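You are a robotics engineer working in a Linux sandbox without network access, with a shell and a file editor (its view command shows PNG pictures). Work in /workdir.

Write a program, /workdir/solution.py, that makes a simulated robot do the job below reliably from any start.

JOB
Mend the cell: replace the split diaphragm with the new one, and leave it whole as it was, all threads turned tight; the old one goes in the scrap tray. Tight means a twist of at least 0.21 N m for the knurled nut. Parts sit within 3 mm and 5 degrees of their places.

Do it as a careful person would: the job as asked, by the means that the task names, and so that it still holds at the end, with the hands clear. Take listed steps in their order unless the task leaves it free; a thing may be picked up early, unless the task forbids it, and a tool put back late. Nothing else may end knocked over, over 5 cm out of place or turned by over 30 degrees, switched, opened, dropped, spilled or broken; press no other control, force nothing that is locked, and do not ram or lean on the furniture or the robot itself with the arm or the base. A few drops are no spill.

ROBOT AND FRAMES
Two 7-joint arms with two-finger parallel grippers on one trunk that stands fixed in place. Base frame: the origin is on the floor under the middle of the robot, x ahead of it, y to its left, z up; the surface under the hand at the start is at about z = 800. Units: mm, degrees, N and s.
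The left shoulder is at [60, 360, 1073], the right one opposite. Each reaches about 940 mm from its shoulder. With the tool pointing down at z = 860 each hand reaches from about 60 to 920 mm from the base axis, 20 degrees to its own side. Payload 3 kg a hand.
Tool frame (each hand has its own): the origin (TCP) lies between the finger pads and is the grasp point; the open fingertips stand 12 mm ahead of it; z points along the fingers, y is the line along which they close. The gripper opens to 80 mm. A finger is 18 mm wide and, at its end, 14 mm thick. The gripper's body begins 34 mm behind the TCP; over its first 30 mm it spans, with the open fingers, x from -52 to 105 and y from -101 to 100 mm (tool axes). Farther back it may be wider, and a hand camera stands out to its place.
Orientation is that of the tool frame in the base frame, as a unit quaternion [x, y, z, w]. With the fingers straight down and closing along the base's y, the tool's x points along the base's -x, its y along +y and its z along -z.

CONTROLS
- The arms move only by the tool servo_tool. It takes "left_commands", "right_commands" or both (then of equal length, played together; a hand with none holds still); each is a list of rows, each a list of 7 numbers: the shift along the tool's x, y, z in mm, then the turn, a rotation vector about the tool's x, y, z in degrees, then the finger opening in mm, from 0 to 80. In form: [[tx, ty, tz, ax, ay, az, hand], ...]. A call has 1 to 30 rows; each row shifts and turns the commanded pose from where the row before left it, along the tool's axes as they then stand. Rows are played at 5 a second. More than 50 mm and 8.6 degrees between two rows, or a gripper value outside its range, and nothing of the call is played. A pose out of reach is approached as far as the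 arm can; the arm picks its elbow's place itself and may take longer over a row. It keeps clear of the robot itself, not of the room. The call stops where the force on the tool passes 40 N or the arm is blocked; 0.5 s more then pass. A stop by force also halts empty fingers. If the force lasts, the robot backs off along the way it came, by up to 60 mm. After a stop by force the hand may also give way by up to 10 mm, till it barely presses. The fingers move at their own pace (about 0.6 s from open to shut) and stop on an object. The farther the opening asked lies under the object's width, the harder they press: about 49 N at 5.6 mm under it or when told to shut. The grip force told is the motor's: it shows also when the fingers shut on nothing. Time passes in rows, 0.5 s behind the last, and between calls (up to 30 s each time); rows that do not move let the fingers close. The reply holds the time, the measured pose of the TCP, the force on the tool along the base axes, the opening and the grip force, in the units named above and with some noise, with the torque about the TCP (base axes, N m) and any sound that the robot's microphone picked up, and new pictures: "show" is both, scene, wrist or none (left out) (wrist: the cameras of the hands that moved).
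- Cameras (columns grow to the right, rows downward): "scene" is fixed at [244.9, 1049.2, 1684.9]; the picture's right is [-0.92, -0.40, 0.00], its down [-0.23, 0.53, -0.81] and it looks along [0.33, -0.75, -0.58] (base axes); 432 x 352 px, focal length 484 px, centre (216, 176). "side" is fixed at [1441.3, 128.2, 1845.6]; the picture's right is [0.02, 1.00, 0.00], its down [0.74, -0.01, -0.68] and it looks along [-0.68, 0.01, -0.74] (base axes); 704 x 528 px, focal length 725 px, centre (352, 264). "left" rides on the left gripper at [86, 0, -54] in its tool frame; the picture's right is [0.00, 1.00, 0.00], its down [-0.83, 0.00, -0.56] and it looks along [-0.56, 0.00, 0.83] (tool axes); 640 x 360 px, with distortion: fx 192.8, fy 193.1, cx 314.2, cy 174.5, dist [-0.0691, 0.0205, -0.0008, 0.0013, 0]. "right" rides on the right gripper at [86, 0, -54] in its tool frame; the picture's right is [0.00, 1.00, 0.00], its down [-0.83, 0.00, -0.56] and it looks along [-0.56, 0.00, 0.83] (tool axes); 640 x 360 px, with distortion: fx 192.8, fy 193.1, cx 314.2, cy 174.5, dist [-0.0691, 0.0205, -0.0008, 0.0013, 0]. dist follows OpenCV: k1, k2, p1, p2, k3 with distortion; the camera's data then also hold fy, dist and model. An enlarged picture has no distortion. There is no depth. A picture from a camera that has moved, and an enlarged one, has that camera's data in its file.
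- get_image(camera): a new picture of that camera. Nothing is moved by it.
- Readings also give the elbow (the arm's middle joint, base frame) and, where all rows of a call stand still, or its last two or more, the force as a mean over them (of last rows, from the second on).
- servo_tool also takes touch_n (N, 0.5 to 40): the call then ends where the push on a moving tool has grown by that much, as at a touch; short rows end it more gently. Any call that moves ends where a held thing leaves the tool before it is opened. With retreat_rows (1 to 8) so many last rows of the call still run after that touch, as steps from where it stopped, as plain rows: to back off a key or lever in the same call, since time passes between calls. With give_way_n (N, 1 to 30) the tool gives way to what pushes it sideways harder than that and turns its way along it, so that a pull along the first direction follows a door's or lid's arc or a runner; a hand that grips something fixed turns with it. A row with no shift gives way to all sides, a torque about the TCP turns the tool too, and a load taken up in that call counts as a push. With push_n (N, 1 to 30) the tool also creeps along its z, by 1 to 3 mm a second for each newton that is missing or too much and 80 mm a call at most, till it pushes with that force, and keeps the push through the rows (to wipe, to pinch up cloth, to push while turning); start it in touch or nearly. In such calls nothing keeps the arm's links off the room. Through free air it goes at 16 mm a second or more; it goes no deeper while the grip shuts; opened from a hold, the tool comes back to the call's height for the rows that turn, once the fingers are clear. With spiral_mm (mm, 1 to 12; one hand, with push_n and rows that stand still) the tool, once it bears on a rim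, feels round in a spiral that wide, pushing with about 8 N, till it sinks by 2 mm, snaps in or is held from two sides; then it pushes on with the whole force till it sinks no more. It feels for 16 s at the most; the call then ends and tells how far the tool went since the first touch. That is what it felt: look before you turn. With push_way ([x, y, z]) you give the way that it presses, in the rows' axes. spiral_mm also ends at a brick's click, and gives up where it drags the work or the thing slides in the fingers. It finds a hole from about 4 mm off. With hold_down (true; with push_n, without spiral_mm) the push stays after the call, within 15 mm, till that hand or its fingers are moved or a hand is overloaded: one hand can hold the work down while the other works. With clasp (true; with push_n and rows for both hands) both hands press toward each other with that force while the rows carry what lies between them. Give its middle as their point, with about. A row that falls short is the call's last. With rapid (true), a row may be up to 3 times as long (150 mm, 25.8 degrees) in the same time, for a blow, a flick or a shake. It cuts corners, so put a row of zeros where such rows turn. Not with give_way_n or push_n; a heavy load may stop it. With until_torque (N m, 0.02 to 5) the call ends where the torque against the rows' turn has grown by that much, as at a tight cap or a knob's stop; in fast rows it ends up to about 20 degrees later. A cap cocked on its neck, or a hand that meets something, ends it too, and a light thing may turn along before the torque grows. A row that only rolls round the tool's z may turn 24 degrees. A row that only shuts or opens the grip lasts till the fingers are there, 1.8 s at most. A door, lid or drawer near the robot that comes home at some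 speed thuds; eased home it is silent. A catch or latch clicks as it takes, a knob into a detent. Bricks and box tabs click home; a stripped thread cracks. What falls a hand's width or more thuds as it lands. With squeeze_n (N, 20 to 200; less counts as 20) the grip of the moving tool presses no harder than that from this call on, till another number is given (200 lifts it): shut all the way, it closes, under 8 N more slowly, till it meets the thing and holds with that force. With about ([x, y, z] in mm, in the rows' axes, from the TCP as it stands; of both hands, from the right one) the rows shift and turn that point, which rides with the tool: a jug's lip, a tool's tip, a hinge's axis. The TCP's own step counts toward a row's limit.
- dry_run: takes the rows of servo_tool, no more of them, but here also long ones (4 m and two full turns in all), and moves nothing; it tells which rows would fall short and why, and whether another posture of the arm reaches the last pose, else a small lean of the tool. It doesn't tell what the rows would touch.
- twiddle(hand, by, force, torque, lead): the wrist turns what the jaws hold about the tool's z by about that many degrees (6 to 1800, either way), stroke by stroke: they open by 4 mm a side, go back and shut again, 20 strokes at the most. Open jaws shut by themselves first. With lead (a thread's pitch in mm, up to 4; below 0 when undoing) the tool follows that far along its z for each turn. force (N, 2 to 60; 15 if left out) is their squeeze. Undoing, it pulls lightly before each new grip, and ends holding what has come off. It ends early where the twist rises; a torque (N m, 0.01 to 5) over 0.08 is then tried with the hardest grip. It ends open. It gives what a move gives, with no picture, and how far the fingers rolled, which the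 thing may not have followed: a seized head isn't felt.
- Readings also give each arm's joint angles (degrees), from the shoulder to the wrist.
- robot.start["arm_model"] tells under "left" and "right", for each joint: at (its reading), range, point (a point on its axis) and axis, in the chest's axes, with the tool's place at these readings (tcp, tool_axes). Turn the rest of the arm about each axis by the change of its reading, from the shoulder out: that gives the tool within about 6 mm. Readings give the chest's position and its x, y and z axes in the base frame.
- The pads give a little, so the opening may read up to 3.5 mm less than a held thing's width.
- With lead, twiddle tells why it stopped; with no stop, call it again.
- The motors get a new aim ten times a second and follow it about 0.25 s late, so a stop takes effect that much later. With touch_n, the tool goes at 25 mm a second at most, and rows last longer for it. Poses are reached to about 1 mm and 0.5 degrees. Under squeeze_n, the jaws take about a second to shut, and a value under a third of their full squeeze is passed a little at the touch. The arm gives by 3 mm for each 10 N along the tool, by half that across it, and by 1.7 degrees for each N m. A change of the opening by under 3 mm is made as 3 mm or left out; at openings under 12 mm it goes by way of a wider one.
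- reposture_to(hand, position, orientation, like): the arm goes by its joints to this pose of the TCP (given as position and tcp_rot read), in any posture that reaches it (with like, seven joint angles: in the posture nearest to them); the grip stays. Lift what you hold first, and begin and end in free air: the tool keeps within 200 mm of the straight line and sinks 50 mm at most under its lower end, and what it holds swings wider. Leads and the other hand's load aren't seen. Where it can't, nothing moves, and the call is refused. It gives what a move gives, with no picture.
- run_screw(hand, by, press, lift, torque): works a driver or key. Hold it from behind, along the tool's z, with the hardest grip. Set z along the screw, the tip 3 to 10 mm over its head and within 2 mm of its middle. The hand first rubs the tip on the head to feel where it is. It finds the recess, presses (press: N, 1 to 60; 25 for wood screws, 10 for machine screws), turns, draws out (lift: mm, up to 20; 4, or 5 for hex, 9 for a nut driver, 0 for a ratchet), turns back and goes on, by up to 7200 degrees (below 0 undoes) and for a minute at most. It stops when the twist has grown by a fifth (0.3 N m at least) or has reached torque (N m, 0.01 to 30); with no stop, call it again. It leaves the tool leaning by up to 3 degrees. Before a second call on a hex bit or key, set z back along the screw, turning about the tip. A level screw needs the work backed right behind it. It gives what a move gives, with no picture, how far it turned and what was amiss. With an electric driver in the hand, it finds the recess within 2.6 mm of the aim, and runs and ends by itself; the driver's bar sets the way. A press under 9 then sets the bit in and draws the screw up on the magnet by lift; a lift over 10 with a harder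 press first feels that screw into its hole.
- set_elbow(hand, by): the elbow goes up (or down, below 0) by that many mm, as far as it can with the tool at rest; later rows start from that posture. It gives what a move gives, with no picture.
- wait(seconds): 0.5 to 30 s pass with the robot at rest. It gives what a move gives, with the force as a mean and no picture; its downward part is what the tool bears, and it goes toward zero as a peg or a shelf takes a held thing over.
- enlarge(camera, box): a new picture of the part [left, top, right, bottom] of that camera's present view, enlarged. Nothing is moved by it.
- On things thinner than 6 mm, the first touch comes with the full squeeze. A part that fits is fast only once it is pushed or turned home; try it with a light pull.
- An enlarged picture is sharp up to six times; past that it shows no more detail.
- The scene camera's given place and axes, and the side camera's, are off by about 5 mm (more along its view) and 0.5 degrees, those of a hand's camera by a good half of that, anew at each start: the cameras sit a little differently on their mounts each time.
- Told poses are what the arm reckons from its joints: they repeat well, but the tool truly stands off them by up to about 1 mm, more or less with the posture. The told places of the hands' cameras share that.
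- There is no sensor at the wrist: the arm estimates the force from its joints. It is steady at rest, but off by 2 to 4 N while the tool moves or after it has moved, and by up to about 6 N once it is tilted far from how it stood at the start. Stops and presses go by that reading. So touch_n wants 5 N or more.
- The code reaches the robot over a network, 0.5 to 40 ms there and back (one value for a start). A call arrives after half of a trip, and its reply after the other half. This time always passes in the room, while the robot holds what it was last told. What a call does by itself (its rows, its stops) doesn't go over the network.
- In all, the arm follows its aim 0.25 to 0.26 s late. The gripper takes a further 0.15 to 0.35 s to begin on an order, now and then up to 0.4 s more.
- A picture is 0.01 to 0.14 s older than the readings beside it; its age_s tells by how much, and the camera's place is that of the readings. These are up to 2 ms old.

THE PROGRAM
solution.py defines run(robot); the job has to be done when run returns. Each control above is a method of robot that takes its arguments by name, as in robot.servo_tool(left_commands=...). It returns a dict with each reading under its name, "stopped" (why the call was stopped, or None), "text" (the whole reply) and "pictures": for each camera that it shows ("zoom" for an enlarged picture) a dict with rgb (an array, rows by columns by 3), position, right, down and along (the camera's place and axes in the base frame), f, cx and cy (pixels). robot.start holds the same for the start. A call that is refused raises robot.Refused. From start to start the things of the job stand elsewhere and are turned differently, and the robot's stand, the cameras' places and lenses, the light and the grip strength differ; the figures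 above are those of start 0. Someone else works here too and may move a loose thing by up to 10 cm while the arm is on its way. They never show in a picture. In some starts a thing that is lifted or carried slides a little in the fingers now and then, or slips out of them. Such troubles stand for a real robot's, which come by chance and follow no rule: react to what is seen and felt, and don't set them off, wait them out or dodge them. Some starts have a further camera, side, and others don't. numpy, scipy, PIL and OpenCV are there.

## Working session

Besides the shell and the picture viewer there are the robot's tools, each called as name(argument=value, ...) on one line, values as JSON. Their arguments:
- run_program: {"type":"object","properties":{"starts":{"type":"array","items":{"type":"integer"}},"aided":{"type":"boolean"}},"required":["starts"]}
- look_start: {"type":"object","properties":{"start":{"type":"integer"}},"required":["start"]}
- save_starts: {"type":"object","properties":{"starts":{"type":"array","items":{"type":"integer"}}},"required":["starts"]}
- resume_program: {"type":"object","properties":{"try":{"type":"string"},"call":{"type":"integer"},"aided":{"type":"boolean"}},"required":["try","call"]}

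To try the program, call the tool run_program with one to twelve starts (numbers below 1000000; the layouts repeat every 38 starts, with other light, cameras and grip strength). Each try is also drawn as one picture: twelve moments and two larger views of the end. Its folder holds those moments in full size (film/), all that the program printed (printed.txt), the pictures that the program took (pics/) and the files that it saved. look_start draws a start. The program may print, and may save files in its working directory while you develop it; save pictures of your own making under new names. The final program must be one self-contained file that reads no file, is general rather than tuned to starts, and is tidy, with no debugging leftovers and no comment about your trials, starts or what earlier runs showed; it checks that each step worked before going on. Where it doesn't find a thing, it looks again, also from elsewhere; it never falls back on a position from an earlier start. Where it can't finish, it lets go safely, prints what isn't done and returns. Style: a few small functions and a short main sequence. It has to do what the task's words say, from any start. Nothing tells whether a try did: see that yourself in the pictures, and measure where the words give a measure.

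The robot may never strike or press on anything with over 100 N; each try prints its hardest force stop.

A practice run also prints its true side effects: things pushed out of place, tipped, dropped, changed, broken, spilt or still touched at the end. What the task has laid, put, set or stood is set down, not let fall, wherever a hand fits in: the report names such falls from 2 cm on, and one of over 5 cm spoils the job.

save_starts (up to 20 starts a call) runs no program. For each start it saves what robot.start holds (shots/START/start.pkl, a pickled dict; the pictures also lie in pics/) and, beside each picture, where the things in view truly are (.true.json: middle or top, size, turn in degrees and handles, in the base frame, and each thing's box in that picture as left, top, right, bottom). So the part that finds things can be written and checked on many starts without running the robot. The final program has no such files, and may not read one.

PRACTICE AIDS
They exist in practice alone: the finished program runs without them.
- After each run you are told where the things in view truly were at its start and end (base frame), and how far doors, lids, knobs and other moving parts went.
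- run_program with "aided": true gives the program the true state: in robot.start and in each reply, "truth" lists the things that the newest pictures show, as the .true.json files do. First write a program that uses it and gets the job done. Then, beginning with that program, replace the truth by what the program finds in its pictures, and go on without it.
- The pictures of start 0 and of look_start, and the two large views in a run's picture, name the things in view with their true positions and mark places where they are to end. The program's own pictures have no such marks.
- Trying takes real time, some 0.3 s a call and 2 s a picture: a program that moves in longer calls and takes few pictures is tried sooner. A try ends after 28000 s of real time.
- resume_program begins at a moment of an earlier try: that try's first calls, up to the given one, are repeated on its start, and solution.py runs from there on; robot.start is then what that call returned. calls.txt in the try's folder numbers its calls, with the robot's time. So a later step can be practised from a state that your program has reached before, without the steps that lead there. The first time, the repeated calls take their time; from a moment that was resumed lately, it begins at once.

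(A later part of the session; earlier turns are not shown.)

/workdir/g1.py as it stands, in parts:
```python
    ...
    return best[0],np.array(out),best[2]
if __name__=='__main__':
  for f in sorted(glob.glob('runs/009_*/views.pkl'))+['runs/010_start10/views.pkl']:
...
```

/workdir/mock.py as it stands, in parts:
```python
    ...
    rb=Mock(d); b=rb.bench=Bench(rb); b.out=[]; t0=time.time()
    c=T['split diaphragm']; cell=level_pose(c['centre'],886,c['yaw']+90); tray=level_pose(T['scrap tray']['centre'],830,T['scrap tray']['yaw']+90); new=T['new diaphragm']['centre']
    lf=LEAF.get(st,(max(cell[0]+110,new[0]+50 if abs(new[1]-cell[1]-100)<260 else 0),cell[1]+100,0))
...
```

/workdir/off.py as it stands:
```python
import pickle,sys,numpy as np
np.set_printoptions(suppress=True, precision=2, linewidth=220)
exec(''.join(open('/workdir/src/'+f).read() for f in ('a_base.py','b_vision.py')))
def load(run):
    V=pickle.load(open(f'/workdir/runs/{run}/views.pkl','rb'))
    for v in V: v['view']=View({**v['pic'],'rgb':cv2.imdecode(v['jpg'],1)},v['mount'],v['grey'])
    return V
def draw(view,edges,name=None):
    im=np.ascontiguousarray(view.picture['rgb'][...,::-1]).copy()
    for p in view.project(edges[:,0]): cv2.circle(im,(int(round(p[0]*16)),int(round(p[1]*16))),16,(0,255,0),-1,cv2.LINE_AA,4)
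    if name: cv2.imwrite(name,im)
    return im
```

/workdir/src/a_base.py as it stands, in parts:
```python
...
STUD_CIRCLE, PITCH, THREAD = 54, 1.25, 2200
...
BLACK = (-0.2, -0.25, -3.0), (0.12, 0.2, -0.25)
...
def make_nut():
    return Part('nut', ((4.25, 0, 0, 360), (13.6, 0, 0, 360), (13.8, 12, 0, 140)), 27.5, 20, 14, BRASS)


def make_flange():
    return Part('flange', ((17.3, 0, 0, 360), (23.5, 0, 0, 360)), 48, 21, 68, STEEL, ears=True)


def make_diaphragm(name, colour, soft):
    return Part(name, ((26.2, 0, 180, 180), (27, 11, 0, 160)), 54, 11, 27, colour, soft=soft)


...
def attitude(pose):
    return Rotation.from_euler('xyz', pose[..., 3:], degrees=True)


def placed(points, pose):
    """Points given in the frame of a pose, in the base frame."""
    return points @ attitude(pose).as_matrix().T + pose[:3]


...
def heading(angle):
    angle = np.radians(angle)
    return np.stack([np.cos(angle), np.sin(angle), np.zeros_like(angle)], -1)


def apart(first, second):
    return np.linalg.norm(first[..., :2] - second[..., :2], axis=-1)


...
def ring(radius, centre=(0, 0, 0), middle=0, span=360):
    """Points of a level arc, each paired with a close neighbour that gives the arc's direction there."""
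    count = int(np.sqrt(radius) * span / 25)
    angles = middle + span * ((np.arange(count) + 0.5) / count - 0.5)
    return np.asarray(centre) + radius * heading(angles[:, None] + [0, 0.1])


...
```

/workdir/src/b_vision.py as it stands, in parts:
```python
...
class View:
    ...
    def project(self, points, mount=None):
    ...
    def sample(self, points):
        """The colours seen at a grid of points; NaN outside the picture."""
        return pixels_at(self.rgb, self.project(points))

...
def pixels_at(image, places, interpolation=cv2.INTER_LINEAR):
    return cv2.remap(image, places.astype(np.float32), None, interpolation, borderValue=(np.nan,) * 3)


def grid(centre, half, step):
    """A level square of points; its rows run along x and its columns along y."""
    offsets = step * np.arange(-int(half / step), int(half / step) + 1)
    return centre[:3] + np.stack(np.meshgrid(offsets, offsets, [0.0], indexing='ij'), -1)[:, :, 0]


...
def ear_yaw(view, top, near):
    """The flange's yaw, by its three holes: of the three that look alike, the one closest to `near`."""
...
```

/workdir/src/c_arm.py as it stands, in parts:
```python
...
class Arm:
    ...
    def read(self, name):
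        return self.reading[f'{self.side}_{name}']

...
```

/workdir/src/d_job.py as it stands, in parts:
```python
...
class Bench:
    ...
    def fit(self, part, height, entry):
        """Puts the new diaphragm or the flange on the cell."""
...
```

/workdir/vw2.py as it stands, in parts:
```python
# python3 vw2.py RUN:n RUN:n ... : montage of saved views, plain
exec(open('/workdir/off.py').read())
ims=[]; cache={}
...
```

View /tmp/m.png

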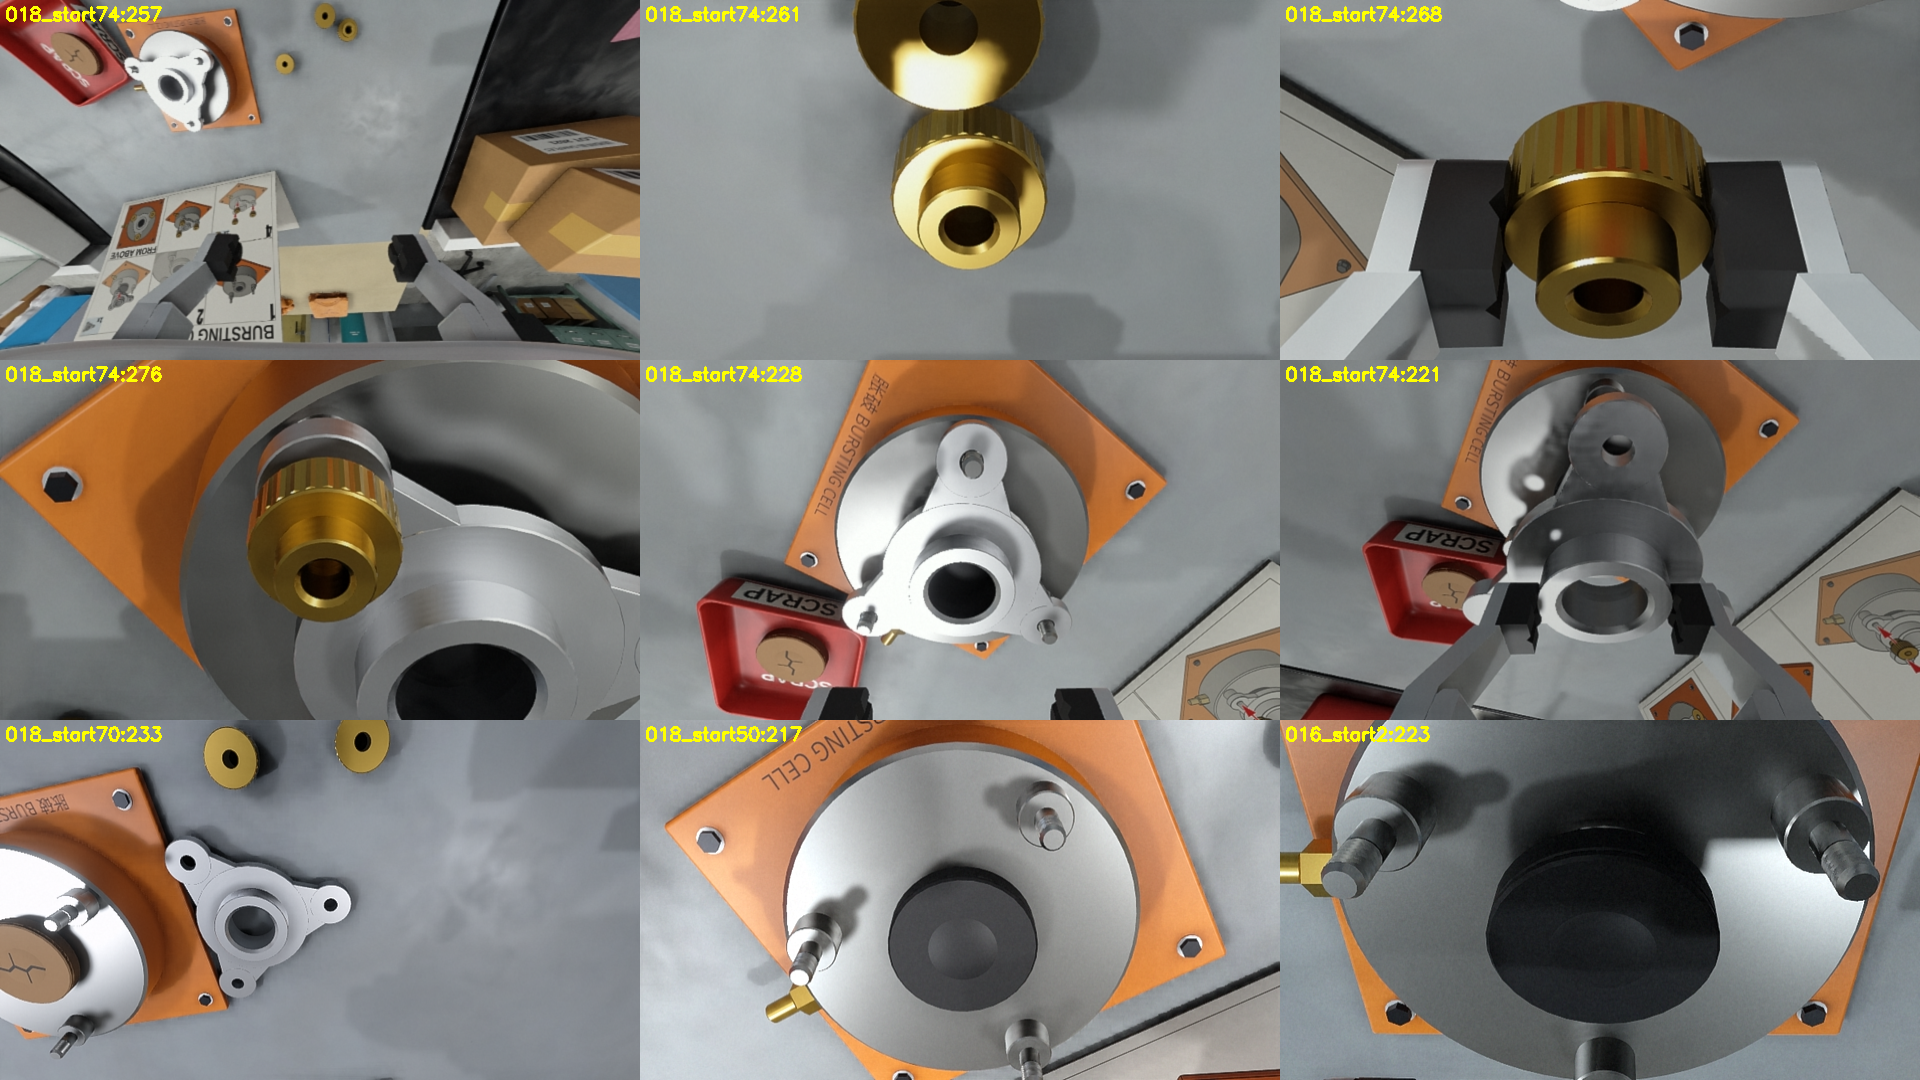

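```bash
cd /workdir && mkdir -p old && cp -r src old/src018 && cat > gen.py <<'E'
# trial of a general outline model (offline)
exec(open('/workdir/off.py').read().replace("/workdir/src/","/workdir/old/src018/"))
import time,glob
WALLS={'nut':((4.25,0,4.25,20),(13.6,0,13.8,12),(8.6,12,8.55,20)),
       'flange':((17.3,0,17.3,21),(23.5,0,23.5,13)),
       'dia':((26.2,0,27,11),(24,3,24,11))}
def walls(part): return np.array(WALLS['dia' if 'dia' in part.name else part.name],float)
def outline2(part, eye):
    W=walls(part)
    edges=[ring(r,(0,0,-d)) for r,d in W.reshape(-1,2)]
    facing=np.degrees(np.arctan2(eye[1],eye[0]))
    for r0,d0,r1,d1 in W:
        side=np.degrees(np.arccos(min(1,r1/np.hypot(*eye[:2]))))
        t=np.linspace(0.15,0.85,int((d1-d0)/2))[:,None,None]+[[0],[0.01]]
        if side>20:
            edges+=[(r0+t*(r1-r0))*heading(facing+s)-[0,0,1]*(d0+t*(d1-d0)) for s in (side,-side)]
    edges=np.vstack(edges)
    rays=eye-edges[:,0]; rays/=np.linalg.norm(rays,axis=1,keepdims=True)
    p=edges[:,:1]+rays[:,None]*np.arange(1,2.5*W.max())[:,None]
    r,d=np.hypot(p[...,0],p[...,1])[...,None],-p[...,2:]
    inside=((r<np.minimum(W[:,0],W[:,2]))&(d>W[:,1])&(d<=W[:,3])).sum(2)%2
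    edges=edges[~inside.any(1)]
    if part.ears:
        edges=np.vstack([edges]+[e for a in (0,120,240) for e in (ring(4.7,STUD_CIRCLE*heading(a)-[0,0,13]),ring(13.6,STUD_CIRCLE*heading(a)-[0,0,13],a,200))])
    return edges
def seen_from(part,pose,eye): return outline2(part,attitude(pose).inv().apply(eye-pose[:3]))
def edge_field(view,points):
    ax,ay=np.gradient(cv2.GaussianBlur(np.log(view.sample(points)+20),(0,0),1),axis=(0,1))
    f=np.nan_to_num(((ax+1j*ay)**2).sum(2))
    return f/(np.abs(f)+0.002)
def axes(limit):
    return [(t,y) for t in (0,12,25,40,56,72,90,108,130,155,180) if t<=limit for y in np.arange(0,360,360/int(1+28*np.sin(np.radians(t))))]
def lying(centre,part,tilt,yaw):
    pose=np.r_[centre[:3],0,-tilt,yaw]; pose[:3]=placed(np.array([0,0,part.height/2]),pose); return pose
def hypotheses(view,part,near,half,heights,limit,step=0.7):
    out=[]
    for h in heights:
        centre=np.r_[near[:2],h]; points=grid(centre,half+1.3*part.width/2+6,step); field=edge_field(view,points)
        field=cv2.GaussianBlur(np.dstack([field.real,field.imag]).astype(np.float32),(0,0),0.8)
        inside=apart(points,near)<half
        for tilt,yaw in axes(limit):
            pose=lying(centre,part,tilt,yaw)
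            ears,part.ears=part.ears,False
            edges=placed(seen_from(part,pose,view.eye),pose); part.ears=ears
            flat=view.eye+(edges-view.eye)*(h-view.eye[2])/(edges[...,2:]-view.eye[2])
            cells=np.round((flat[:,0,:2]-centre[:2])/step).astype(int); n=np.abs(cells).max()
            kernel=np.zeros((2*n+1,2*n+1),complex)
            np.add.at(kernel,tuple((cells+n).T),-np.exp(2j*np.angle((flat[:,1]-flat[:,0])@[1,1j,0]))/len(cells))
            score=np.where(inside,cv2.filter2D(field[...,0],-1,kernel.real)+cv2.filter2D(field[...,1],-1,kernel.imag),-1)
            i=np.unravel_index(score.argmax(),score.shape)
            out.append((score[i],lying(points[i],part,tilt,yaw)))
    out.sort(key=lambda r:-r[0]); return out
def agreement(view,edges):
    """signed agreement of the picture's edges with an outline"""
    px,nb=np.moveaxis(view.project(edges),1,0); t=(nb-px); t/=np.linalg.norm(t,axis=1,keepdims=True)+1e-12
    img=np.log(view.smooth+20)
    def d(v): return pixels_at(img,(px+v)[None])[0]-pixels_at(img,(px-v)[None])[0]
    a=np.nan_to_num((d(t[:,::-1]*[1,-1])**2).sum(1)); b=np.nan_to_num((d(t)**2).sum(1))
    return np.mean((a-b)/(a+b+0.004))
def refine(view,part,pose,tilt=8):
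    for reaches in ((2.5,1.5,1),(1,0.6,0.4,0.4)):
        if part.ears and reaches[0]>2: pose=np.r_[pose[:3],(attitude(pose)*Rotation.from_euler('z',ear_yaw(view,pose[:3],0)-pose[5],degrees=True)).as_euler('xyz',degrees=True)]
        edges=seen_from(part,pose,view.eye)
        pose,share=fit([view],lambda p:(placed(edges,p),view.mount),pose,(3,3,3,tilt,tilt,3 if part.ears else 0.01),reaches)
    return pose,share,agreement(view,placed(edges,pose)),len(edges)
def tilt_of(p): return np.degrees(np.arccos(attitude(p).as_matrix()[2,2]))
def mk(name): return {'nut':make_nut(),'flange':make_flange()}.get(name) or make_diaphragm(name,BLACK,False)
if __name__=='__main__':
    ims=[]
    for run,n,name,near,hs in [('018_start76',120,'nut',(459,323),(810,818)),('018_start76',158,'nut',(459,323),(810,818)),('018_start74',261,'nut',(593,253),(810,818)),('018_start74',258,'nut',(593,253),(810,818)),('018_start74',276,'nut',(712,14),(876,884)),
         ('018_start74',231,'nut',(568,151),(810,818)),('018_start70',233,'flange',(735,280),(810,818)),('018_start50',217,'new diaphragm',None,(850,858)),('016_start2',223,'new diaphragm',None,(850,858))]:
        v=[v for v in load(run) if v['n']==n][0]; part=mk(name); t0=time.time()
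        if near is None or name=='flange': near=v['sights'][0][5][0][:2]
        H=hypotheses(v['view'],part,np.array(near,float),15,hs,180 if name=='nut' else 45); t1=time.time()
        R=[(s,)+refine(v['view'],part,p) for s,p in H[:12]]; R.sort(key=lambda r:-r[3])
        print(run,n,'%.1fs %.1fs'%(t1-t0,time.time()-t1),[(t['centre'],t['tilt']) for t in v['truth'] or [] if 'centre' in t and name.split()[-1] in t['name'] and apart(np.array(t['centre']),np.array(near))<25])
        for r in R[:3]+R[-2:]: print('    h %.2f'%r[0],r[1],'tilt %.0f share %.2f agree %.2f n %d'%(tilt_of(r[1]),*r[2:]))
        ims.append(cv2.resize(draw(v['view'],placed(seen_from(part,R[0][1],v['view'].eye),R[0][1])),(640,360)))
    cv2.imwrite('/tmp/m.png',np.vstack([np.hstack(ims[i:i+3]) for i in range(0,9,3)]))
E
python3 gen.py
```

```text
018_start76 120 1.2s 0.1s [([459.0, 323.0, 813.0], 90)]
    h 0.53 [468.38 319.07 810.09   1.9  -89.   148.97] tilt 89 share 0.72 agree 0.72 n 181
    h 0.53 [467.56 317.83 816.77   1.27 -88.13 148.97] tilt 88 share 0.67 agree 0.67 n 131
    h 0.42 [463.18 325.24 817.38   7.2  -22.86 240.  ] tilt 24 share 0.44 agree 0.40 n 131
    h 0.38 [459.24 321.58 825.97   6.51 -26.32  90.  ] tilt 27 share 0.35 agree 0.25 n 126
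    h 0.39 [452.38 316.51 828.25   1.77 -18.76 240.  ] tilt 19 share 0.34 agree 0.24 n 122
018_start76 158 1.2s 0.1s [([459.0, 323.0, 813.0], 90)]
    h 0.53 [467.94 318.45 811.79   1.31 -89.2  148.97] tilt 89 share 0.70 agree 0.68 n 181
    h 0.53 [467.54 317.7  815.59   0.97 -88.3  148.97] tilt 88 share 0.72 agree 0.64 n 131
    h 0.39 [457.41 325.26 812.91  -2.09 -92.4  335.17] tilt 92 share 0.65 agree 0.52 n 152
    h 0.39 [461.93 323.35 826.17   0.05 -33.48 220.  ] tilt 33 share 0.40 agree 0.26 n 139
    h 0.40 [452.6  318.63 819.96   0.42 -13.79 240.  ] tilt 14 share 0.44 agree 0.24 n 122
018_start74 261 1.3s 0.1s []
    h 0.66 [ 593.25  253.62  799.49   -1.02 -180.62   -0.  ] tilt 179 share 0.50 agree 0.70 n 181
    h 0.56 [ 591.59  250.43  802.68    2.13 -179.27    0.  ] tilt 178 share 0.55 agree 0.65 n 181
    h 0.54 [593.28 253.64 811.89  -0.1    0.09  -0.  ] tilt 0 share 0.68 agree 0.60 n 120
    h 0.53 [591.17 245.32 815.12   6.37 -56.14  90.  ] tilt 56 share 0.40 agree 0.32 n 121
    h 0.51 [587.02 245.78 828.23  -4.38 -12.22  60.  ] tilt 13 share 0.38 agree 0.31 n 122
018_start74 258 1.2s 0.1s []
    h 0.86 [593.78 252.99 818.71   0.04  -7.64 120.  ] tilt 8 share 0.69 agree 0.79 n 115
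    h 0.79 [593.14 253.18 816.05   0.96   3.5  300.  ] tilt 4 share 0.68 agree 0.77 n 131
    h 0.86 [593.14 253.15 816.2    3.57   0.93  -0.  ] tilt 4 share 0.67 agree 0.76 n 131
    h 0.80 [593.71 252.23 821.73   6.43 -21.34  60.  ] tilt 22 share 0.58 agree 0.63 n 129
    h 0.77 [593.83 251.62 825.01   5.99 -17.75  30.  ] tilt 19 share 0.48 agree 0.58 n 130
018_start74 276 1.2s 0.1s [([712.0, 14.0, 884.0], 180)]
    h 0.71 [712.09  14.32 886.06  -0.49  -0.26   0.  ] tilt 1 share 0.64 agree 0.70 n 120
    h 0.60 [712.04  14.31 886.01  -0.51   0.12  60.  ] tilt 1 share 0.60 agree 0.69 n 121
    h 0.59 [712.61  14.25 886.65  -1.4   -3.32 240.  ] tilt 4 share 0.55 agree 0.65 n 120
    h 0.60 [715.98  11.84 891.92  -9.32 -12.79  -0.  ] tilt 16 share 0.32 agree 0.37 n 134
    h 0.59 [721.3   12.07 889.05  -0.28 -53.07 180.  ] tilt 53 share 0.37 agree 0.32 n 120
018_start74 231 1.2s 0.1s [([568.0, 151.0, 810.0], 0)]
    h 0.69 [568.27 151.39 820.27  -0.57   0.37 180.  ] tilt 1 share 0.89 agree 0.93 n 121
    h 0.65 [568.27 151.4  820.29  -0.55   0.27 180.  ] tilt 1 share 0.88 agree 0.93 n 121
    h 0.74 [568.22 151.45 820.38   0.12  -0.49  60.  ] tilt 1 share 0.88 agree 0.93 n 121
    h 0.72 [568.31 151.35 820.19   0.27   0.13 300.  ] tilt 0 share 0.87 agree 0.91 n 120
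    h 0.63 [570.59 149.6  815.71   4.49 -60.62 315.  ] tilt 61 share 0.25 agree 0.46 n 122
018_start70 233 0.4s 0.5s [([758.0, 237.0, 813.0], 5)]
    h 0.55 [747.04 242.14 824.51  -4.17   2.51 -24.4 ] tilt 5 share 0.97 agree 0.86 n 350
    h 0.59 [747.06 242.12 824.46  -4.13   2.5  -24.39] tilt 5 share 0.97 agree 0.86 n 350
    h 0.56 [747.05 242.12 824.48  -4.13   2.5  -24.39] tilt 5 share 0.96 agree 0.86 n 351
    h 0.54 [745.92 240.25 818.33 -12.34  18.72 -26.9 ] tilt 22 share 0.41 agree 0.37 n 364
    h 0.58 [747.65 239.36 817.43 -18.79  11.79 -24.55] tilt 22 share 0.38 agree 0.35 n 352
018_start50 217 0.4s 0.1s [([632.0, 67.0, 852.0], 0)]
    h 0.78 [632.42  66.85 858.02   0.43  -0.31 300.  ] tilt 1 share 0.80 agree 0.94 n 120
    h 0.89 [632.38  66.89 858.13  -0.1   -0.37  -0.  ] tilt 0 share 0.78 agree 0.93 n 120
    h 0.79 [632.38  66.89 858.17   0.38   0.17 240.  ] tilt 0 share 0.78 agree 0.93 n 120
    h 0.81 [628.22  69.03 861.78  11.13 -14.83 300.  ] tilt 18 share 0.65 agree 0.77 n 115
    h 0.87 [629.53  68.39 857.17   0.77 -17.85 330.  ] tilt 18 share 0.72 agree 0.76 n 114
016_start2 223 0.4s 0.1s [([759.0, 223.0, 855.0], 7)]
    h 0.70 [759.86 223.03 860.07  -0.7   -7.05 180.  ] tilt 7 share 0.80 agree 0.76 n 119
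    h 0.61 [758.47 223.48 860.74  -0.43   5.59   0.  ] tilt 6 share 0.60 agree 0.69 n 119
    h 0.66 [755.52 223.   858.48   3.53  -5.34  -0.  ] tilt 6 share 0.56 agree 0.48 n 117
    h 0.63 [753.36 223.44 854.71   6.61 -23.06   0.  ] tilt 24 share 0.38 agree 0.30 n 108
    h 0.62 [753.36 222.12 853.65  -2.75 -30.22  30.  ] tilt 30 share 0.48 agree 0.27 n 106
```

View /tmp/m.png

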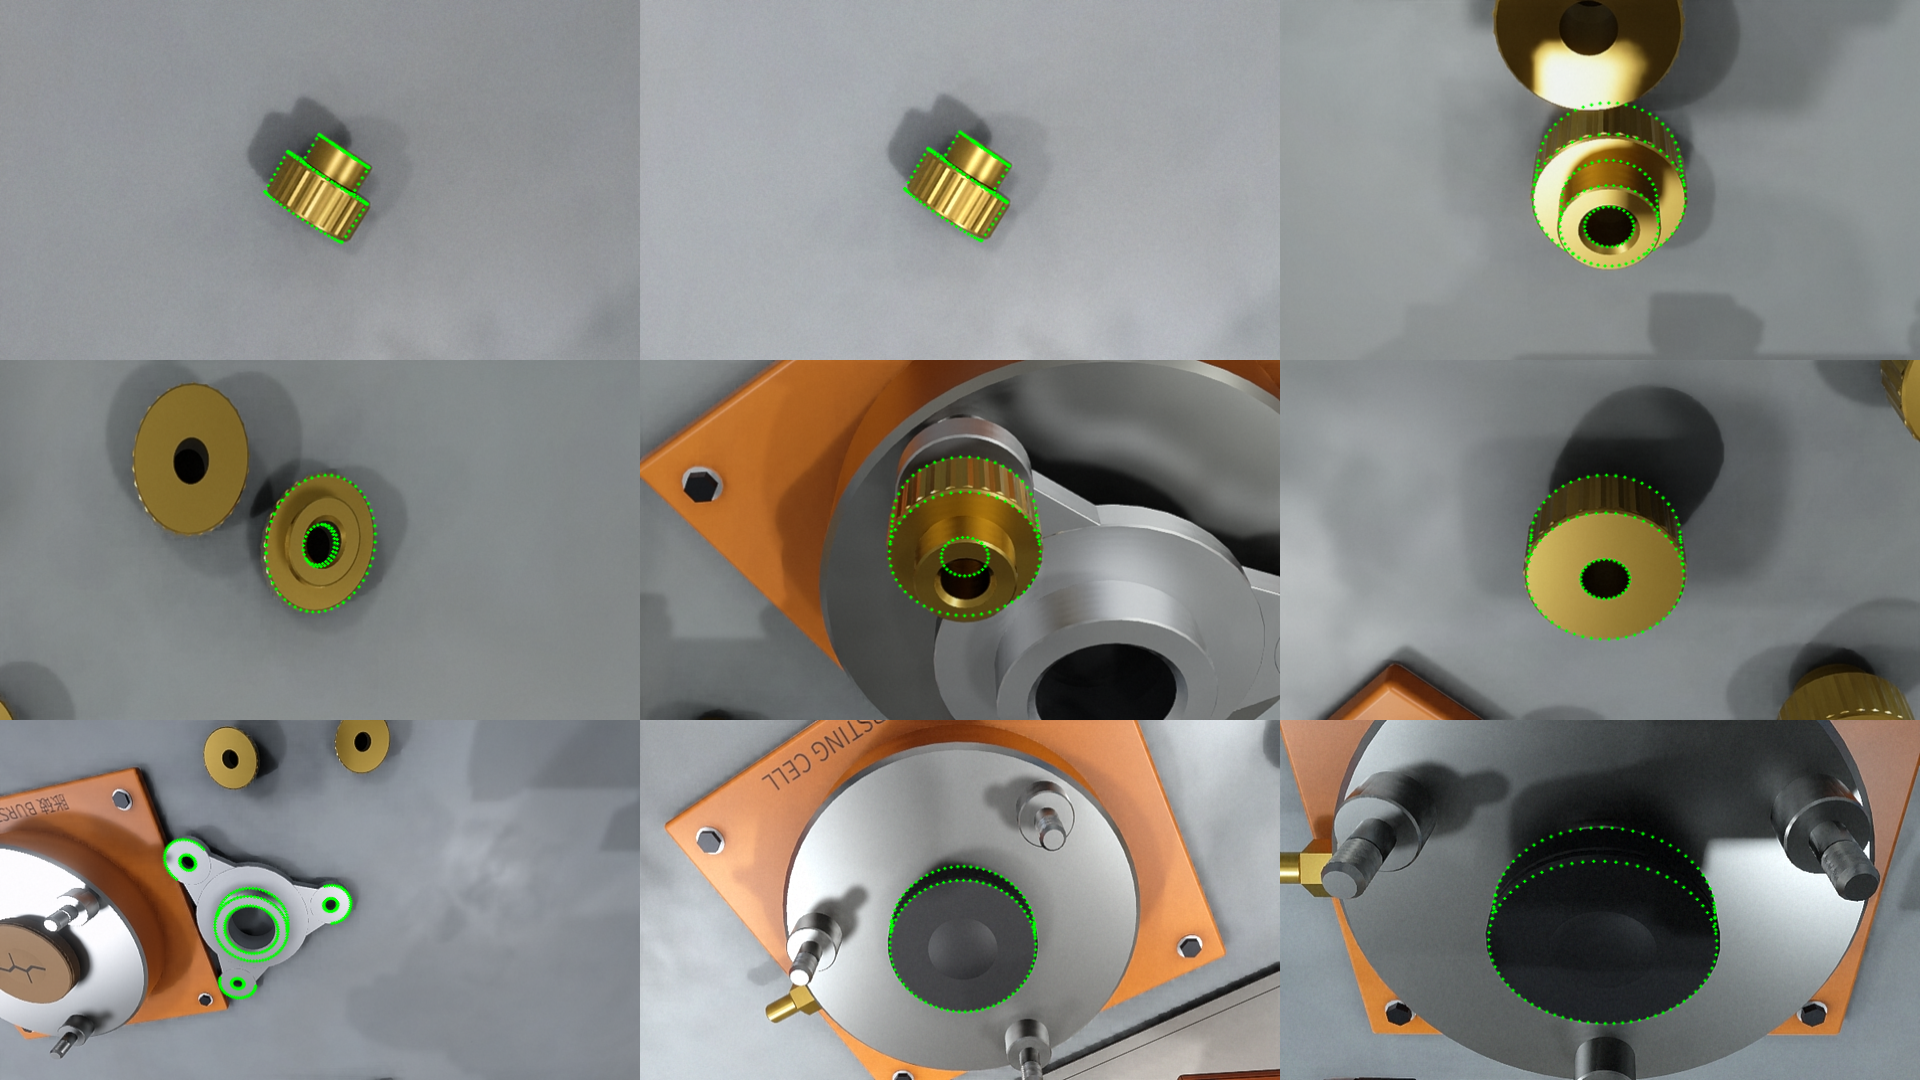

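```bash
cd /workdir && cat > gen2.py <<'E'
exec(open('/workdir/gen.py').read().split("if __name__")[0])
V={v['n']:v for v in load('018_start74')}
nut=make_nut(); ims=[]
for n,g in ((261,(593.25,253.6,800,0,180,0)),(268,(711.8,15,917,0,180,0)),(276,(712,14.3,874,0,180,0))):
    view=V[n]['view']; pose,share,ag,cnt=refine(view,nut,np.array(g,float)); print(n,pose,share,ag,cnt)
    e=placed(seen_from(nut,pose,view.eye),pose)
    c=view.project(e[:,0]); lo,hi=c.min(0)-15,c.max(0)+15
    k=620/(hi-lo).max(); M=np.array([[k,0,-k*lo[0]],[0,k,-k*lo[1]]])
    im=cv2.warpAffine(np.ascontiguousarray(view.picture['rgb'][...,::-1]),M,(620,620),flags=cv2.INTER_CUBIC)
    for p in c: cv2.circle(im,tuple(np.round((p-lo)*k).astype(int).tolist()),2,(0,255,0),-1)
    ims.append(im)
cv2.imwrite('/tmp/m.png',np.hstack(ims))
E
python3 gen2.py
```

```text
261 [593.29 253.61 799.52  -1.08 179.2   -0.  ] 0.5138121546961326 0.70435786 181
268 [711.43  14.35 917.18   0.8  180.37   0.  ] 0.5449438202247191 0.6193389 178
276 [712.69  14.03 874.64   0.2  179.43  -0.  ] 0.6111111111111112 0.62084794 180
```

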